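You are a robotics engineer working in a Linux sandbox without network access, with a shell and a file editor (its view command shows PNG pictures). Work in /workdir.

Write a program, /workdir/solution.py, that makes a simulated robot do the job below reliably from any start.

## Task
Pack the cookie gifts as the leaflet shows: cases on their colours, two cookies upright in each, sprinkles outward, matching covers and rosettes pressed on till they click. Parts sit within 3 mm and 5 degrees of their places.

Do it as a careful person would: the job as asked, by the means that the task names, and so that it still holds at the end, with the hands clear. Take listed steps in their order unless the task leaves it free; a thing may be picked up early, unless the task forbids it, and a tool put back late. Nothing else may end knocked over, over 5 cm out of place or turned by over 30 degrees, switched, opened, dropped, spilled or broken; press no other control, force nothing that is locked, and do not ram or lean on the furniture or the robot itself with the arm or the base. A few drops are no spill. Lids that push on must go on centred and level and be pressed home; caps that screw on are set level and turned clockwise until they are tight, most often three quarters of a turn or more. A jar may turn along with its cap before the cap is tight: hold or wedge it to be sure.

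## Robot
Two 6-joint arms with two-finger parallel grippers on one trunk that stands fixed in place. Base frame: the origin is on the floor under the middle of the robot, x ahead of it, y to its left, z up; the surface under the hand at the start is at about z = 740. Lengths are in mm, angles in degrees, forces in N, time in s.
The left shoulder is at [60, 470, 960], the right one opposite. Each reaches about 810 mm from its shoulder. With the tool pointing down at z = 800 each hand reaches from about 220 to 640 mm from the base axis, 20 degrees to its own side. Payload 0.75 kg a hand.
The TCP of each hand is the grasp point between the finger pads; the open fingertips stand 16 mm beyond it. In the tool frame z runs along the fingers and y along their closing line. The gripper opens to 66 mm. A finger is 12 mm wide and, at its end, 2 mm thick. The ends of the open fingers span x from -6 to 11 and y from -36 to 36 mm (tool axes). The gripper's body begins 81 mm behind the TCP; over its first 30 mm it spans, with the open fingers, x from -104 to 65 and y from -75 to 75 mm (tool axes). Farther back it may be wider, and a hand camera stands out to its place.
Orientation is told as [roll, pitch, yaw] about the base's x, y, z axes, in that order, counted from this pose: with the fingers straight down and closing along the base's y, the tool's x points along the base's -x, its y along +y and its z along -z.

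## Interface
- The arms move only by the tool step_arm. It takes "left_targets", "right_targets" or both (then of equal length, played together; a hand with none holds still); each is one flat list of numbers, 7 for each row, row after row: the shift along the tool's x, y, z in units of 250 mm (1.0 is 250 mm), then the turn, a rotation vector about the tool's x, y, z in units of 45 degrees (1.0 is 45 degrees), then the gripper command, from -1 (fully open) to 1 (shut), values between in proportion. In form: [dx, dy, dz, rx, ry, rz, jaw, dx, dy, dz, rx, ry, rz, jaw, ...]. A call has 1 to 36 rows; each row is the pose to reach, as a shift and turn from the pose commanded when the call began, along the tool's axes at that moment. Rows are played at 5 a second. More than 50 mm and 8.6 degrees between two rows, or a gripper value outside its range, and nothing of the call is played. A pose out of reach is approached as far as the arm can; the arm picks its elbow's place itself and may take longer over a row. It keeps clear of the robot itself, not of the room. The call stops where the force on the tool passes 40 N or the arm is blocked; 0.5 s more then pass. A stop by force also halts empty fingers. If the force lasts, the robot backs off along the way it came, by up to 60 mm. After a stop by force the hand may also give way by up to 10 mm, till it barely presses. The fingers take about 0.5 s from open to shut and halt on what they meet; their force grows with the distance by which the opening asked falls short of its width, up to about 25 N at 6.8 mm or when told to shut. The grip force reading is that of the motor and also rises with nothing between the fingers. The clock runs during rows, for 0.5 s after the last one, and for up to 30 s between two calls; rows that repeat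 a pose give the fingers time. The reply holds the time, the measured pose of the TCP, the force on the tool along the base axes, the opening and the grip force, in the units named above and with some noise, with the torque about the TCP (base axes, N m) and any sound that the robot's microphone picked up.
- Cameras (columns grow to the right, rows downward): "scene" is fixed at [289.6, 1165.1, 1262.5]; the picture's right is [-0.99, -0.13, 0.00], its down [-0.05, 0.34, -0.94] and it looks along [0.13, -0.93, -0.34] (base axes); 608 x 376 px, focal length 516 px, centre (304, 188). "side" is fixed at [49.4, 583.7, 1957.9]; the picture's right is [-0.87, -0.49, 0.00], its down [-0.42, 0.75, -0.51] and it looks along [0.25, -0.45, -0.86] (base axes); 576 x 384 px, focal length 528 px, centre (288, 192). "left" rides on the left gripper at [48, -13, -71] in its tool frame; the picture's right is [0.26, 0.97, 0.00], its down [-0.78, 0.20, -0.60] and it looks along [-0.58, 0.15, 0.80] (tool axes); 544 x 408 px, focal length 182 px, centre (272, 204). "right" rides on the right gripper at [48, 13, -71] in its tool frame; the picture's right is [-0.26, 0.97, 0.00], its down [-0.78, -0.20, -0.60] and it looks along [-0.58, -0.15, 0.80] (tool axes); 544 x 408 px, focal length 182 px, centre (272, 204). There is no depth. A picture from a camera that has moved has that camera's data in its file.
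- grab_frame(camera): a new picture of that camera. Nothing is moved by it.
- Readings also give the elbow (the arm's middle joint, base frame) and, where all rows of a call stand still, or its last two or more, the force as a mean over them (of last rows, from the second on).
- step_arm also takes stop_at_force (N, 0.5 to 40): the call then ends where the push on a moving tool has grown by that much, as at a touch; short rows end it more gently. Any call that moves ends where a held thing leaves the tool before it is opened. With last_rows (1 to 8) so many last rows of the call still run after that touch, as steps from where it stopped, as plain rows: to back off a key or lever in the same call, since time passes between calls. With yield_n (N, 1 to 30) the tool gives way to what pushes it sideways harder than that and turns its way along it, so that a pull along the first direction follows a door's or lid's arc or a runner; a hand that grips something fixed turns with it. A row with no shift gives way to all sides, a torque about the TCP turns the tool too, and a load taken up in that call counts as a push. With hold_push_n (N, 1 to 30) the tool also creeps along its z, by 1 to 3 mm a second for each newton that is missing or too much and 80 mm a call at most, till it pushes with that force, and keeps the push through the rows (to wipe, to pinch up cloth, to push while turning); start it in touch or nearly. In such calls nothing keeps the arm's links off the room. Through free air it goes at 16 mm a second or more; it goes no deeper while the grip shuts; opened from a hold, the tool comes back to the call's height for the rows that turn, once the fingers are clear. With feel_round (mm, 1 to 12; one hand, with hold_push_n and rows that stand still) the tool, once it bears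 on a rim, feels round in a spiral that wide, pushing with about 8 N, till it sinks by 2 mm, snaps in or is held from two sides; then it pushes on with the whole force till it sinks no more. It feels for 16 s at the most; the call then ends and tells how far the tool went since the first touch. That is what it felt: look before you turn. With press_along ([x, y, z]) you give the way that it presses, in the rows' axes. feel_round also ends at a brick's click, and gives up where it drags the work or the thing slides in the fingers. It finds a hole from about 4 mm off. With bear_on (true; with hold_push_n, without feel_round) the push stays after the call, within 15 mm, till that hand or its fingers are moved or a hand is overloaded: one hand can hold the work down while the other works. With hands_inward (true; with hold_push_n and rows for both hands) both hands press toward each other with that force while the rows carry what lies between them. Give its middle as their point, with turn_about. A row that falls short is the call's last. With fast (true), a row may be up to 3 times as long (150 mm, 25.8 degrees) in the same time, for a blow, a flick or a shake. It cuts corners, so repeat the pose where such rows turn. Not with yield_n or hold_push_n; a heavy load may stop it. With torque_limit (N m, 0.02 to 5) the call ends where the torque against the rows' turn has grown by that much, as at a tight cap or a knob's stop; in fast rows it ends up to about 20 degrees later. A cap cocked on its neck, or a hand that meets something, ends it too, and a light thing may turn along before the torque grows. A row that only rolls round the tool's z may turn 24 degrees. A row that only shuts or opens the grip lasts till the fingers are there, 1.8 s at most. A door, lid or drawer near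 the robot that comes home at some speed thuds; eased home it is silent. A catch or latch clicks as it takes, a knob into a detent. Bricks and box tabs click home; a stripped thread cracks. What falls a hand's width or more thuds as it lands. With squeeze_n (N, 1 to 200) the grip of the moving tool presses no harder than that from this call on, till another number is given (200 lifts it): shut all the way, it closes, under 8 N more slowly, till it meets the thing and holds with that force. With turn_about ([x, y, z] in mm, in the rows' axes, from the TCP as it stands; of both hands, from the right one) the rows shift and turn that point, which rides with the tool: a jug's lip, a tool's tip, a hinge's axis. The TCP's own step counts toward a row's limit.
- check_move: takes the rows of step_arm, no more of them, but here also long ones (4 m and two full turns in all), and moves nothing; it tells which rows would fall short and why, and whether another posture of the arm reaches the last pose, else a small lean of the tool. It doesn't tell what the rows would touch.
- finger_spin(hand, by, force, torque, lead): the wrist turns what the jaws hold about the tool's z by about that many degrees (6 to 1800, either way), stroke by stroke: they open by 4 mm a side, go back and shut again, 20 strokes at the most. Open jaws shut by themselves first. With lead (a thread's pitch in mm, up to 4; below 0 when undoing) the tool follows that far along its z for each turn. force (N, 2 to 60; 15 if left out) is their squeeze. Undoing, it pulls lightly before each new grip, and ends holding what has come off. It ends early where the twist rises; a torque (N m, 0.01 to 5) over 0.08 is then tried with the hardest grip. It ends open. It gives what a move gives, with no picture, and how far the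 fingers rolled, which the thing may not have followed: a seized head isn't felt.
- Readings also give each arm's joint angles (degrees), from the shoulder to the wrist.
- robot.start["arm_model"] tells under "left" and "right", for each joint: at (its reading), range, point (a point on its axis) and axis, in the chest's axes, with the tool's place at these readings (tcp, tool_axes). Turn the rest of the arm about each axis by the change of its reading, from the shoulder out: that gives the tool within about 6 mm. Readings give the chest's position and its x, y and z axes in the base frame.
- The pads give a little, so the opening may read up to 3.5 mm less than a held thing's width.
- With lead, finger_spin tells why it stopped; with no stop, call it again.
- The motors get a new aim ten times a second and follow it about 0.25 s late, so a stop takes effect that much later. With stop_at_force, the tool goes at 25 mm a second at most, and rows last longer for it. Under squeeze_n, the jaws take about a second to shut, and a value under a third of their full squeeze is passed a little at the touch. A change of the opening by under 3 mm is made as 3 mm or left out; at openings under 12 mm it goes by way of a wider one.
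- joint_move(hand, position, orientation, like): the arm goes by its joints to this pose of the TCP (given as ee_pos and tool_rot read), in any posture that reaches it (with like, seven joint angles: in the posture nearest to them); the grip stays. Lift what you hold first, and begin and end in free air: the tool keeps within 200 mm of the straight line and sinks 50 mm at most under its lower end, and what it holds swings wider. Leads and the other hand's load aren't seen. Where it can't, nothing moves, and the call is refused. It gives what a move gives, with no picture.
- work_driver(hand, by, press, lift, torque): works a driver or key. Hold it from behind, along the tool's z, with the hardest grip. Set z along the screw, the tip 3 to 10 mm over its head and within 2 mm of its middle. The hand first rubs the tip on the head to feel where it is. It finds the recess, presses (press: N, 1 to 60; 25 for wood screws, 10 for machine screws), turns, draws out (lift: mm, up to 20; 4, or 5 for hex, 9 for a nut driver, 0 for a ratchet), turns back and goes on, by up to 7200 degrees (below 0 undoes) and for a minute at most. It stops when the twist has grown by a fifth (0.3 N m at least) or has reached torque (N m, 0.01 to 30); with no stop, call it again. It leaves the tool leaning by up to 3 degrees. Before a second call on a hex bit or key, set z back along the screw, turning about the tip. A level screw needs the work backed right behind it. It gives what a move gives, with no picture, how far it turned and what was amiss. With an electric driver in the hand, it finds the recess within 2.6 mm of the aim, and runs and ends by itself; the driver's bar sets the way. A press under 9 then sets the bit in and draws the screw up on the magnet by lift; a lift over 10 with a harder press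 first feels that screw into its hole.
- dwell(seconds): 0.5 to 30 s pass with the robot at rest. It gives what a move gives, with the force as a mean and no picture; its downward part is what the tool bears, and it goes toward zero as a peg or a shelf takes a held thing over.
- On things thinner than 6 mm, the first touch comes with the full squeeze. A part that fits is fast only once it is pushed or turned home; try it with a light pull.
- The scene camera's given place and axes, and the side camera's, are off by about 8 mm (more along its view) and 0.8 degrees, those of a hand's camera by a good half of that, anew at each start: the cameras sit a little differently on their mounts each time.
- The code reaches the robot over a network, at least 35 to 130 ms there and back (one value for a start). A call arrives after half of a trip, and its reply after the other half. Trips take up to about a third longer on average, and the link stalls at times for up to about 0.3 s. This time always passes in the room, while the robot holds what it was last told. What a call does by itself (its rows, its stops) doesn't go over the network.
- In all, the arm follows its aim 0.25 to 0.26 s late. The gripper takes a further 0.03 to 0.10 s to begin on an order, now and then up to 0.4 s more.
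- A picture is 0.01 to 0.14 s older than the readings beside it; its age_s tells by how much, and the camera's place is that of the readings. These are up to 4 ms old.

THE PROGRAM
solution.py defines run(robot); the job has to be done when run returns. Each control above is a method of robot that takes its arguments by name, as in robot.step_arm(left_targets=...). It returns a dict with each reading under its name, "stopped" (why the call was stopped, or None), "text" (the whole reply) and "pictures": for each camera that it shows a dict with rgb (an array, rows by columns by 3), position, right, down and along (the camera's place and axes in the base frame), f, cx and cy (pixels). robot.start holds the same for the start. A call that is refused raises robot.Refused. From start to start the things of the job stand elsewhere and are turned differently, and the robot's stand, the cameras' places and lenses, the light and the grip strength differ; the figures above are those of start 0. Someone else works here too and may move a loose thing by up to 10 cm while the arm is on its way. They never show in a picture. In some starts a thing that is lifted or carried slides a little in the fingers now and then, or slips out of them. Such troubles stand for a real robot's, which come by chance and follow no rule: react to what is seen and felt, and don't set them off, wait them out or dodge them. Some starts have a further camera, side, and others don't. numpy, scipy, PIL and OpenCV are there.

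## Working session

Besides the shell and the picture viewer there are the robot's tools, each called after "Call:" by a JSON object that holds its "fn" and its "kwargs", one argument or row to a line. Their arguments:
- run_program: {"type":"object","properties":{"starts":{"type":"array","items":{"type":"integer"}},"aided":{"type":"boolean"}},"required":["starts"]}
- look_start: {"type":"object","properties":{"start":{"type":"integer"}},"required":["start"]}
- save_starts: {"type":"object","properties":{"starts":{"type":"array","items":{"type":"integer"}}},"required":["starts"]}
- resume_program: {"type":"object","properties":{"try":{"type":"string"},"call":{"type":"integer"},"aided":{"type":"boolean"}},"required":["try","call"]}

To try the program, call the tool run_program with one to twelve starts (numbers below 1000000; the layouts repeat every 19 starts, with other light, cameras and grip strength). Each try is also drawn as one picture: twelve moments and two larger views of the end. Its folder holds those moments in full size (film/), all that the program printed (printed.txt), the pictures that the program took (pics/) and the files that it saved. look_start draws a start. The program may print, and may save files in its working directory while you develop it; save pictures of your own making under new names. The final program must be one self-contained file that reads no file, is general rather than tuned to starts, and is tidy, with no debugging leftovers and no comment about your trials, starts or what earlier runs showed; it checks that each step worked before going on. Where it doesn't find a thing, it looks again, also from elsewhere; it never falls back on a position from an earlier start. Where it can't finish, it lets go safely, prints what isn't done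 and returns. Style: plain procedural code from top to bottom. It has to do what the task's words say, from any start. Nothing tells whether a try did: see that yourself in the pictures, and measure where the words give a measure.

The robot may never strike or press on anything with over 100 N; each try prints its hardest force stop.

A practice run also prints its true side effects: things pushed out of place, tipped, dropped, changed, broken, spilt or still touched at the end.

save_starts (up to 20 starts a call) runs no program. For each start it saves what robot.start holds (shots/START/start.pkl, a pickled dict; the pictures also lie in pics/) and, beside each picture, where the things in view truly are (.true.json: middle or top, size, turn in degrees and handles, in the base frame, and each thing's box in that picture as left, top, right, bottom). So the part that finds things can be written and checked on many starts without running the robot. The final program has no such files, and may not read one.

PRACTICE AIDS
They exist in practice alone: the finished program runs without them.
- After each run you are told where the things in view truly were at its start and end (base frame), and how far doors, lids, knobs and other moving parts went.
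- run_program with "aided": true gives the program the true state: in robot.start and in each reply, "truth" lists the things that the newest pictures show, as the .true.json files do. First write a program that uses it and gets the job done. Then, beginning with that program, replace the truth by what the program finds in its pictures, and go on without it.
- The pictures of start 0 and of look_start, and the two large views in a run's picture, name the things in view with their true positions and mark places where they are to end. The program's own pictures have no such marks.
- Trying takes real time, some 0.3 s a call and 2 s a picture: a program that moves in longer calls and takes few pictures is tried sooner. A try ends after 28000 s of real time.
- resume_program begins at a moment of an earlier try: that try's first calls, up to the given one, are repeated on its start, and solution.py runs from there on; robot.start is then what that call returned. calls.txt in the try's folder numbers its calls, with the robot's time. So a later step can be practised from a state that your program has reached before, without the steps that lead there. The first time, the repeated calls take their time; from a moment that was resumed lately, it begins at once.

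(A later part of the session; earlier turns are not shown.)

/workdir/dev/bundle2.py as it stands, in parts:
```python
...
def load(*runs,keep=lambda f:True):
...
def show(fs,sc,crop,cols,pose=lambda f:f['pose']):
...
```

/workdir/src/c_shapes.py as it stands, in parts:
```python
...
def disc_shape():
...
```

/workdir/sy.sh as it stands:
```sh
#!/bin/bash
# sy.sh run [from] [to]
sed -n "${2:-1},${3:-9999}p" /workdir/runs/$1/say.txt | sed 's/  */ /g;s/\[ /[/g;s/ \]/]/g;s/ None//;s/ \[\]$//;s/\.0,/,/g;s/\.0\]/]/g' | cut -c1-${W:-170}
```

```bash
cd /workdir && grep -n '=====\|TROUBLE\|DROP\|FOUND\|FETCH\|DRAG\|dragged\|fallen\|DELIVER\|BAD\|PLACED\|closed' runs/027_start2/say.txt | sed 's/  */ /g' | cut -c1-150 | head -190
```

```text
15:[30] ===== 0 case pink
17:[30] FETCH pink case right cost 11 lean 6 [ 368.28 -314.46] -2
21:[38] closed 49.6 12.1
22:[41] DROP pink case [ 315. -188. 780.] w 0.0
23:[41] TROUBLE the held thing left the tool 
24:[41] DROPPED pink case [ 315.24 -186.03 782.52]
25:[52] fallen flat 1.74 any 1.75 tilt 0 [ 314. -189. 749.]
27:[52] FOUND pink case case [ 314. -189. 761.] tilt 0 true off [ 2.4 -0.4 -0.6] 0
29:[52] FETCH pink case right cost 11 lean 6 [ 368.28 -314.46] -2
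33:[60] closed 49.6 12.1
38:[68] FETCH teal case left cost 5 lean 12 [333.34 225.24] -166
42:[78] closed 49.6 12.4
51:[95] closed 19.2 23.2
56:[101] DELIVER pink case right lean 20 cost 27
60:[109] closed 49.6 12.4
75:[125] PLACED pink case [-0.5 0. 0. -1.1 0.8 -0.3] share 0.95 col 0.94 n 198
78:[125] ===== 1 case teal
79:[125] DELIVER teal case left lean 20 cost 23
83:[134] closed 49.6 10.8
86:[140] DROP teal case [367. 91. 802.] w 0.0
87:[140] TROUBLE the held thing left the tool 
88:[140] DROPPED teal case [367.8 90.51 801.72]
90:[151] fallen flat 0.94 any 1.62 tilt 31 [352. 150. 770.]
92:[151] FOUND teal case case [352. 156. 781.] tilt 31 true off [-0. 0.3 -1.7] 30
93:[151] FETCH teal case left cost 11 lean 6 [333.53 205.24] -179
97:[159] closed 49.6 12.1
101:[167] DELIVER teal case left lean 20 cost 23
105:[176] closed 49.6 12.3
120:[194] PLACED teal case [-0.4 -0.5 0.3 1.5 0.6 -0.1] share 0.95 col 0.85 n 198
123:[194] ===== 2 case red
124:[194] FETCH red case right cost 76 lean 42 [515.53 -13.1 ] 59
128:[204] closed 52.2 11.6
132:[212] DELIVER red case right lean 24 cost 25
136:[222] closed 49.6 12.7
151:[236] PLACED red case [ 0.5 -0.2 0.1 -0.7 -0.8 -0. ] share 0.89 col 0.75 n 198
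154:[236] ===== 3 cookie pink
155:[236] DELIVER cookie 6 left lean 0 cost 0
161:[246] closed 8.1 6.6
164:[252] DROP cookie 6 [392. 89. 828.] w 7.8
165:[252] TROUBLE the held thing left the tool 
185:[279] PLACED cookie 6 [-0.7 -0.9 0.1 -0.3 -1.1 3.5] share 0.54 col 0.34 n 228
187:[281] DELIVER cookie 5 left lean 0 cost 0
193:[290] closed 8.1 6.2
194:[292] TROUBLE stopped in row 5 (left hand): the held thing left the tool; the commanded pose is now the measured one 
195:[292] DROPPED cookie 5 [490.48 135.96 784.07]
197:[303] fallen flat 1.49 any 1.63 tilt 36 [401. 120. 761.]
199:[303] FOUND cookie 5 disc [404. 120. 765.] tilt 36 true off [ 0.4 1.9 -1.7] 151
202:[312] fallen flat 1.32 any 1.61 tilt 35 [402. 120. 761.]
204:[312] FOUND cookie 5 disc [404. 120. 765.] tilt 35 true off [-0.3 2.3 -1.8] 151
205:[312] FETCH cookie 5 left cost 20 lean 16 [348.53 205.38] -172
209:[321] closed 54.0 7.7
213:[330] FETCH cookie 5 left cost 4 lean 0 [348.53 205.38] 177
217:[338] closed 54.0 7.3
221:[347] FETCH cookie 5 left cost 4 lean 0 [348.53 205.38] 177
225:[358] closed 54.0 7.8
229:[367] TROUBLE the cookie 5 is out of reach 
230:[369] DELIVER cookie 4 left lean 4 cost 7
236:[379] closed 8.1 6.7
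251:[396] PLACED cookie 4 [ 0.4 0.9 -1.4 0.7 -0.9 0.9] share 0.79 col 0.83 n 259
254:[396] ===== 4 cookie teal
255:[396] DELIVER cookie 3 right lean 0 cost 1
261:[406] closed 8.1 6.4
276:[423] PLACED cookie 3 [0.5 0.5 1. 0.2 0.7 0.3] share 0.60 col 0.79 n 222
279:[423] ===== 5 cookie red
280:[423] DELIVER cookie 2 right lean 0 cost 1
286:[432] closed 8.1 6.7
301:[446] PLACED cookie 2 [ 0. 0.9 0.6 -0.1 0.7 0.3] share 0.60 col 0.73 n 237
304:[446] ===== 6 cookie pink
305:[446] DELIVER cookie 1 right lean 24 cost 28
311:[455] closed 7.8 6.5
326:[472] PLACED cookie 1 [-1. 1.1 1.7 0.8 -1.3 -0.1] share 0.66 col 0.90 n 200
329:[472] ===== 7 cookie teal
330:[472] DELIVER cookie 6 left lean 24 cost 25
331:[477] fit rack 2 [-0.1 0.3 1.5 0. 0. 0.4] share 0.48 col 0.55 n 353 BAD
333:[477] TROUBLE the cookie 6 has moved 
334:[479] DELIVER cookie 6 left lean 24 cost 25
335:[483] fit rack 2 [-2.5 1.1 -0.2 0. 0. 1.4] share 0.40 col 0.69 n 245 BAD
336:[483] fit rack 2 [ 2.4 -1.1 1.3 0. 0. 9.6] share 0.29 col 0.70 n 246 BAD
339:[496] fit rack 2 [-2.6 1.7 -3.5 0. 0. 0. ] share 0.42 col 0.71 n 215 BAD
341:[496] TROUBLE the cookie 6 has moved 
342:[498] DELIVER cookie 6 left lean 24 cost 26
343:[502] fit rack 2 [10.8 -6.7 2.4 0. 0. -5.6] share 0.21 col 0.61 n 226 BAD
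344:[502] fit rack 2 [ 48.3 -36.2 2.5 0. 0. -84. ] share 0.16 col 0.70 n 300 BAD
346:[511] TROUBLE the cookie 6 has moved 
347:[511] DELIVER cookie 6 left lean 24 cost 25
348:[515] fit rack 2 [10.5 -1.2 -0.1 0. 0. 10.9] share 0.27 col 0.71 n 263 BAD
349:[515] fit rack 2 [ 4.7 0.3 -2.7 0. 0. 0.2] share 0.40 col 0.71 n 253 BAD
350:[524] fit rack 2 [ 4.3 -1.1 -0. 0. 0. 0.4] share 0.41 col 0.73 n 899 BAD
356:[561] closed 7.0 0.0
357:[561] TROUBLE the fingers missed the cookie 6 
360:[572] fallen flat 0.81 any 1.67 tilt 4 [346. 207. 744.]
362:[572] FOUND cookie 6 disc [346. 207. 749.] tilt 0 true off [ 1.6 -0.5 3.5] 180
364:[581] fallen flat 0.91 any 1.73 tilt 15 [347. 206. 749.]
366:[581] FOUND cookie 5 disc [348. 205. 753.] tilt 15 true off [-0.2 1.6 -1.2] 180
367:[581] FETCH cookie 5 left cost 8 lean 4 [377.79 285.65] 89
371:[591] TROUBLE the fingers missed the cookie 5 
373:[602] fallen flat 0.81 any 1.70 tilt 18 [347. 206. 750.]
375:[602] FOUND cookie 5 disc [348. 205. 754.] tilt 18 true off [-0.4 1.8 -2. ] 180
377:[611] fallen flat 0.86 any 1.71 tilt 14 [348. 206. 749.]
379:[611] FOUND cookie 5 disc [349. 205. 753.] tilt 14 true off [-0.5 1.6 -1.2] 180
380:[611] FETCH cookie 5 left cost 4 lean 0 [377.79 285.65] 90
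384:[619] closed 54.0 8.4
388:[628] FETCH cookie 5 left cost 4 lean 0 [377.79 285.65] 90
392:[639] closed 53.6 8.0
396:[648] FETCH cookie 5 left cost 4 lean 0 [377.79 285.65] 90
400:[658] closed 53.6 6.2
404:[667] DELIVER cookie 5 left lean 40 cost 11
408:[678] closed 53.3 7.6
412:[684] fit rack 2 [ 7.5 9.7 0.5 0. 0. 89.8] share 0.33 col 0.73 n 121 BAD
414:[684] TROUBLE the rack 2 has moved 
417:[703] fit cookie 6 [ 1.8 8.5 -0.6 -0. 0. -67.8] share 0.03 col 0.42 n 563 BAD
418:[703] fallen flat 1.55 any 1.62 tilt 21 [423. 236. 749.]
420:[703] FOUND cookie 5 disc [423. 235. 752.] tilt 0 true off [-1. -0.3 -0.4] 180
421:[703] FETCH cookie 5 left cost 4 lean 0 [423.34 226.06] 94
425:[713] closed 53.6 8.2
429:[722] FETCH cookie 5 left cost 4 lean 0 [423.34 226.06] 94
433:[732] closed 53.6 5.4
437:[741] FETCH cookie 5 left cost 4 lean 0 [423.34 226.06] 95
441:[751] closed 53.6 7.9
445:[760] TROUBLE the cookie 5 is out of reach 
446:[760] ===== 8 cookie red
447:[772] fit cookie 6 [ -0.7 -8.5 -0.1 -0. 0. -87.5] share 0.00 col 0.43 n 546 BAD
448:[772] fallen flat 1.57 any 1.70 tilt 21 [423. 226. 748.]
450:[772] FOUND cookie 5 disc [422. 225. 752.] tilt 21 true off [ 0.7 0.2 -0.2] 180
451:[772] FETCH cookie 5 left cost 12 lean 8 [423.34 226.06] 99
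455:[783] closed 54.0 8.3
459:[792] FETCH cookie 5 left cost 18 lean 0 [423.34 226.06] 99
463:[801] closed 54.0 8.1
467:[810] FETCH cookie 5 left cost 4 lean 0 [423.34 226.06] 100
471:[820] closed 54.0 7.5
475:[829] TROUBLE the cookie 5 is out of reach 
476:[840] fallen flat 1.60 any 1.72 tilt 21 [426. 228. 749.]
478:[840] FOUND cookie 5 disc [425. 227. 753.] tilt 21 true off [ 0.2 0.2 -1.2] 180
479:[840] FETCH cookie 5 left cost 8 lean 4 [423.34 226.06] 106
483:[850] closed 54.0 7.3
487:[859] FETCH cookie 5 left cost 4 lean 0 [423.34 226.06] 107
491:[870] TROUBLE the fingers missed the cookie 5 
493:[881] fit cookie 6 [ 17.2 -11.6 0.2 -0. 0. -148.6] share 0.02 col 0.43 n 368 BAD
494:[881] fallen flat 1.60 any 1.72 tilt 20 [422. 225. 748.]
496:[881] FOUND cookie 5 disc [421. 224. 752.] tilt 20 true off [-0.4 0.3 0.4] 180
497:[890] fit cookie 6 [-0.9 -2.2 -0.2 0. 0. 0.5] share 0.01 col 0.42 n 729 BAD
498:[890] fallen flat 1.58 any 1.70 tilt 15 [422. 224. 748.]
500:[890] FOUND cookie 5 disc [421. 223. 752.] tilt 15 true off [-0.4 0.7 -0.1] 180
501:[890] FETCH cookie 5 left cost 4 lean 0 [423.34 226.06] 111
505:[900] closed 54.0 7.2
509:[909] FETCH cookie 5 left cost 4 lean 0 [423.34 226.06] 110
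513:[919] closed 53.6 7.5
517:[928] FETCH cookie 5 left cost 4 lean 0 [423.34 226.06] 110
521:[938] closed 53.6 7.8
525:[947] TROUBLE the cookie 5 is out of reach 
526:[959] fit cookie 6 [-11.2 -14.2 -0.2 -0. 0. -56.3] share 0.05 col 0.40 n 660 BAD
527:[959] fallen flat 1.56 any 1.73 tilt 18 [424. 225. 748.]
529:[959] FOUND cookie 5 disc [423. 224. 752.] tilt 18 true off [0.2 1. 0. ] 180
530:[959] FETCH cookie 5 left cost 12 lean 8 [423.34 226.06] 113
534:[969] closed 53.6 7.1
538:[978] FETCH cookie 5 left cost 4 lean 0 [423.34 226.06] 113
542:[989] closed 53.6 7.9
546:[998] FETCH cookie 5 left cost 4 lean 0 [423.34 226.06] 113
550:[1008] closed 54.0 7.4
554:[1017] TROUBLE the cookie 5 is out of reach 
555:[1028] fit cookie 6 [ 4.7 -1.1 -0.3 0. 0. -2. ] share 0.00 col 0.44 n 620 BAD
556:[1028] fallen flat 1.56 any 1.65 tilt 10 [424. 226. 747.]
558:[1028] FOUND cookie 5 disc [424. 227. 751.] tilt 10 true off [-1.5 0.3 1. ] 180
559:[1028] FETCH cookie 5 left cost 4 lean 0 [423.34 226.06] 115
563:[1037] closed 53.6 8.2
567:[1046] FETCH cookie 5 left cost 8 lean 4 [423.34 226.06] 114
571:[1056] closed 54.0 7.4
575:[1065] FETCH cookie 5 left cost 4 lean 0 [423.34 226.06] 114
579:[1075] closed 53.6 9.1
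583:[1084] TROUBLE the cookie 5 is out of reach 
584:[1095] fit cookie 6 [ 11.2 -8.7 -0.1 -0. 0. -134. ] share 0.01 col 0.44 n 394 BAD
585:[1095] fallen flat 1.58 any 1.72 tilt 21 [423. 228. 748.]
587:[1095] FOUND cookie 5 disc [422. 227. 752.] tilt 21 true off [ 0.2 1.2 -0. ] 180
588:[1095] FETCH cookie 5 left cost 12 lean 8 [423.34 226.06] 120
592:[1105] closed 54.0 7.4
596:[1114] FETCH cookie 5 left cost 4 lean 0 [423.34 226.06] 122
600:[1124] closed 53.6 7.5
604:[1133] FETCH cookie 5 left cost 4 lean 0 [423.34 226.06] 122
608:[1143] closed 53.6 7.7
612:[1152] TROUBLE the cookie 5 is out of reach 
613:[1163] fit cookie 6 [ 12. -10.5 -0.1 -0. 0. -140. ] share 0.00 col 0.44 n 377 BAD
614:[1163] fallen flat 1.56 any 1.71 tilt 15 [422. 227. 749.]
616:[1163] FOUND cookie 5 disc [421. 226. 753.] tilt 15 true off [ 0.6 2. -1. ] 180
617:[1163] FETCH cookie 5 left cost 4 lean 0 [423.34 226.06] 125
621:[1173] closed 53.6 7.8
625:[1182] FETCH cookie 5 left cost 18 lean 0 [423.34 226.06] 126
629:[1190] closed 53.6 7.6
633:[1199] FETCH cookie 5 left cost 4 lean 0 [423.34 226.06] 126
637:[1209] closed 53.6 7.3
641:[1218] TROUBLE the cookie 5 is out of reach 
```

```bash
cd /workdir && cat dev/sf.py; cat > tmp/v1.py <<'EOF'
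exec(open('/workdir/dev/bundle2.py').read())
_shp=shp
fs=load('027_start2',keep=lambda f:f['n'] in (615,617,623,672,674,680,684,477,483))
best={}
for f in fs:
    k=(f['n'],f['name'])
    if k not in best or f['score']>best[k]['score']: best[k]=f
print([(k,f['kind'],round(f['score'],2)) for k,f in best.items()])
def shp(n): return disc_shape() if n=='cookie 5' else _shp(n)
show(list(best.values())[:9],1.5,(100,60,444,330),3)
EOF
python tmp/v1.py
```

```text
# python dev/sf.py RUN scale x0,y0,x1,y1 cols ids...
exec(open('/workdir/dev/bundle2.py').read())
_a=sys.argv[1:]; ids=[int(x) for x in _a[4:]]; fs=load(_a[0],keep=lambda f:f['n'] in ids)
show([list({f['name']:f for f in fs if f['n']==n}.values()) for n in ids],float(_a[1]),[int(x) for x in _a[2].split(',')],int(_a[3]))
[((477, 'rack 2'), 'rack', np.float64(1.14)), ((483, 'rack 2'), 'rack', np.float64(1.1)), ((623, 'cookie 5'), 'disc', np.float64(1.61)), ((680, 'cookie 5'), 'disc', np.float64(1.39)), ((684, 'cookie 5'), 'disc', np.float64(1.33)), ((684, 'rack 2'), 'rack', np.float64(1.09))]
```

View /workdir/tmp/a.png

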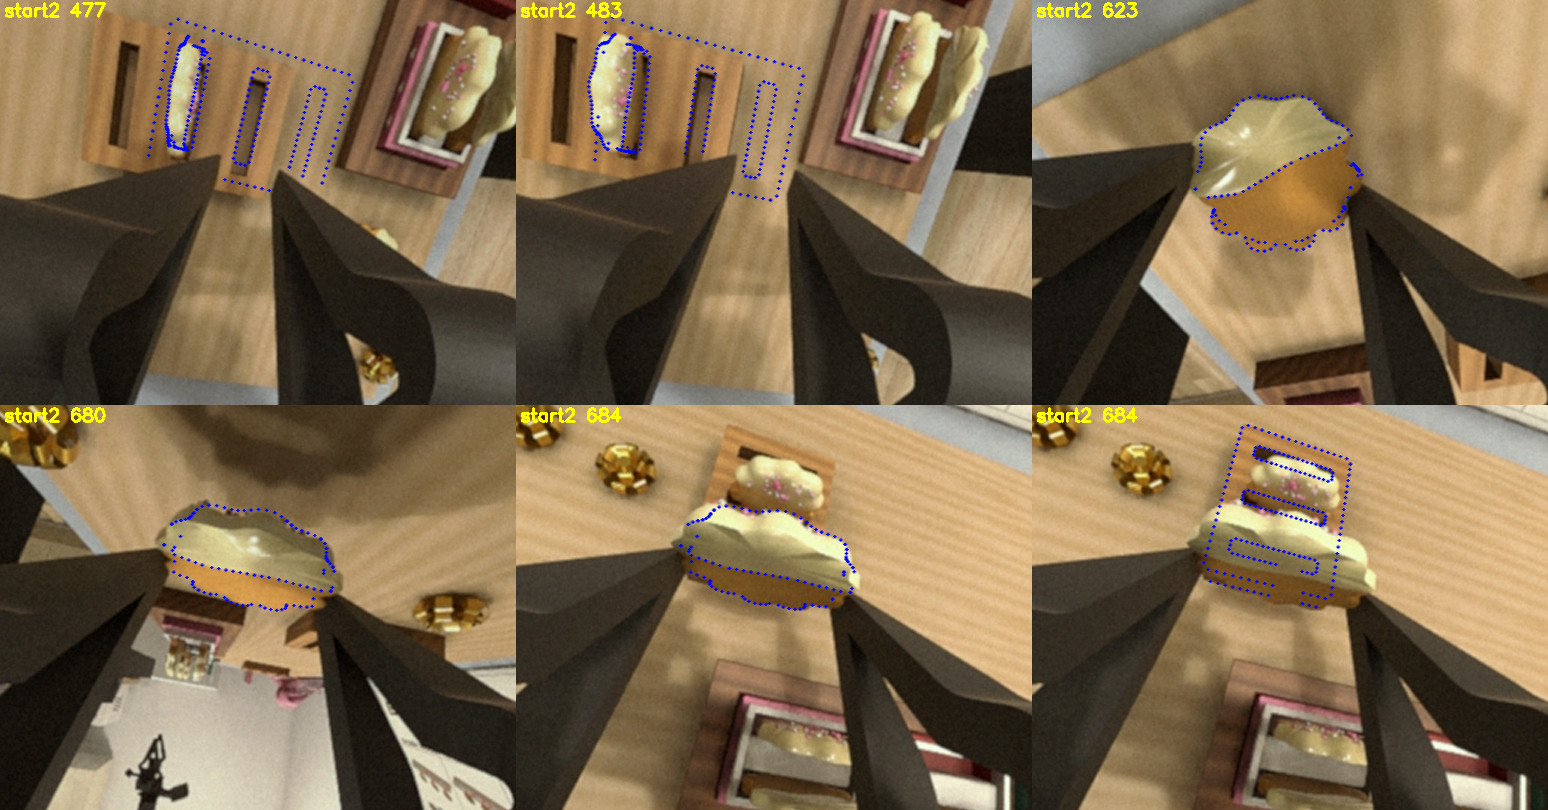

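```bash
cd /workdir && W=130 ./sy.sh 027_start2 160 196; python - <<'EOF'
import pickle
for r,rg in (('027_start2',list(range(244,256))+list(range(288,296))),('027_start6',list(range(326,336))+list(range(376,382)))):
    D=pickle.load(open(f'/workdir/runs/{r}/log.pkl','rb'))
    print(r,[(i+1,D['log'][i][2].get('left_width'),D['log'][i][2].get('left_grip_force')) for i in rg if D['log'][i][0]!='grab_frame'])
import glob,numpy as np
A=[]
for r in glob.glob('/workdir/runs/025_*'):
    D=pickle.load(open(f'{r}/log.pkl','rb'))
    for n,kw,d in D['log']:
        for h in('left','right'):
            if n=='step_arm' and h+'_targets' in kw and abs(kw[h+'_targets'][6]-(1-2*6.9/66))<1e-3: A.append((d[h+'_width'],d[h+'_grip_force']))
A=np.array(A); print(len(A),np.percentile(A,[0,1,10,50,90,100],axis=0))
EOF
```

```text
[245] at grasp [0.16 0.47 0.49]
[246] closed 8.1 6.6
[248] held [0.2 -0. 0. -0. -0.4 -0.] share 0.83 col 0.50 n 12 w 8.1
[249] lookouts 15 [204, 198, 180]
[252] DROP cookie 6 [392. 89. 828.] w 7.8
[252] TROUBLE the held thing left the tool 
[253] lookouts 14 [218, 211, 206]
[255] held [0. 0. 0. 0. 0. 0.] share 0.00 col 0.50 n 12 w 7.8
[255] fit rack 2 [0.6 -0.2 0.3 0. 0. -0.2] share 0.72 col 0.85 n 375 
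[261] settled [0.12 -1.19 -1.51]
[262] held [1.3 -0. -0. -0. 0.1 -0.] share 0.17 col 0.50 n 12 w 7.8
[262] fit rack 2 [-0.1 0.1 0.1 0. 0. -0.] share 0.68 col 0.90 n 308 
[262] OFF [-1.2 -0.1 26.5 -0.3 0.5 0.] [-1.1 -0.2 26.4 -0.3 0.5 0.]
[267] settled [0.7 0.08 -0.13]
[268] held [0. 0. 0. 0. 0. 0.] share 0.00 col 0.50 n 12 w 7.8
[268] fit rack 2 [-0.1 0.1 0. 0. 0. -0.] share 0.64 col 0.93 n 300 
[268] OFF [0.1 -0.7 25.1 -0.1 0. -0.1] [0.2 -0.8 25.1 -0.1 0. -0.1]
[273] settled [-0.16 -0.66 -0.74]
[274] held [0. 0. 0. 0. 0. 0.] share 0.00 col 0.50 n 12 w 7.8
[274] fit rack 2 [-0.1 0.1 0. 0. 0. 0.] share 0.68 col 0.91 n 304 
[274] OFF [-0.7 0.2 25.7 -0. 0.2 0.] [-0.6 0.1 25.7 -0. 0.2 0.]
[274] spare -0.5
[276] held [3.8 0. -0. 0. 0.2 0.] share 0.17 col 0.50 n 12 w 7.8
[276] fit rack 2 [-0.2 0.1 0.1 0. 0. -0.] share 0.62 col 0.89 n 244 
[276] OFF [0.3 -0.1 -0.6 -0. 0.1 0.3] [0.6 -0.2 -0.7 -0. 0.1 0.3]
[279] PLACED cookie 6 [-0.7 -0.9 0.1 -0.3 -1.1 3.5] share 0.54 col 0.34 n 228
[279] fit rack 2 [0.4 -0.8 0.5 0. 0. 0.7] share 0.51 col 0.79 n 572 
[281] DELIVER cookie 5 left lean 0 cost 0
[285] fit rack 2 [0.2 0.5 -0.6 0. 0. 0.4] share 0.51 col 0.78 n 567 
[285] sprinkles [0.02 0.]
[287] fit rack 2 [0.2 0.3 -0.1 0. 0. 0.1] share 0.45 col 0.74 n 432 
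[287] sprinkles [0.03 0.]
[289] at grasp [0.59 -0.18 0.35]
[290] closed 8.1 6.2
[292] TROUBLE stopped in row 5 (left hand): the held thing left the tool; the commanded pose is now the measured one 
[292] DROPPED cookie 5 [490.48 135.96 784.07]
[303] fit rack 2 [-1. -0.5 -0.1 0. 0. -1.3] share 0.62 col 0.75 n 1328 
027_start2 [(245, 20.0, 0.0), (246, 8.1, 6.6), (247, 8.1, 6.8), (250, 17.0, 0.1), (251, 7.8, 0.0), (252, 7.8, 0.1), (254, 7.8, 0.1), (256, 7.8, 0.0), (289, 20.0, 0.0), (290, 8.1, 6.2), (291, 5.9, 0.0), (292, 5.9, 0.1), (293, 18.1, 0.2), (294, 18.1, 0.0), (295, 18.1, 0.1), (296, 65.9, 0.1)]
027_start6 [(327, 8.0, 6.3), (330, 17.0, 0.1), (331, 8.0, 0.1), (332, 8.0, 0.0), (334, 8.0, 0.1), (336, 8.0, 0.1), (377, 17.0, 0.0), (378, 6.5, 0.1), (379, 6.5, 0.0), (380, 18.7, 0.1), (381, 18.7, 0.0), (382, 18.7, 0.0)]
836 [[7.8  3.9 ]
 [7.8  4.1 ]
 [7.9  4.9 ]
 [8.   6.15]
 [8.2  6.7 ]
 [8.2  7.3 ]]
```

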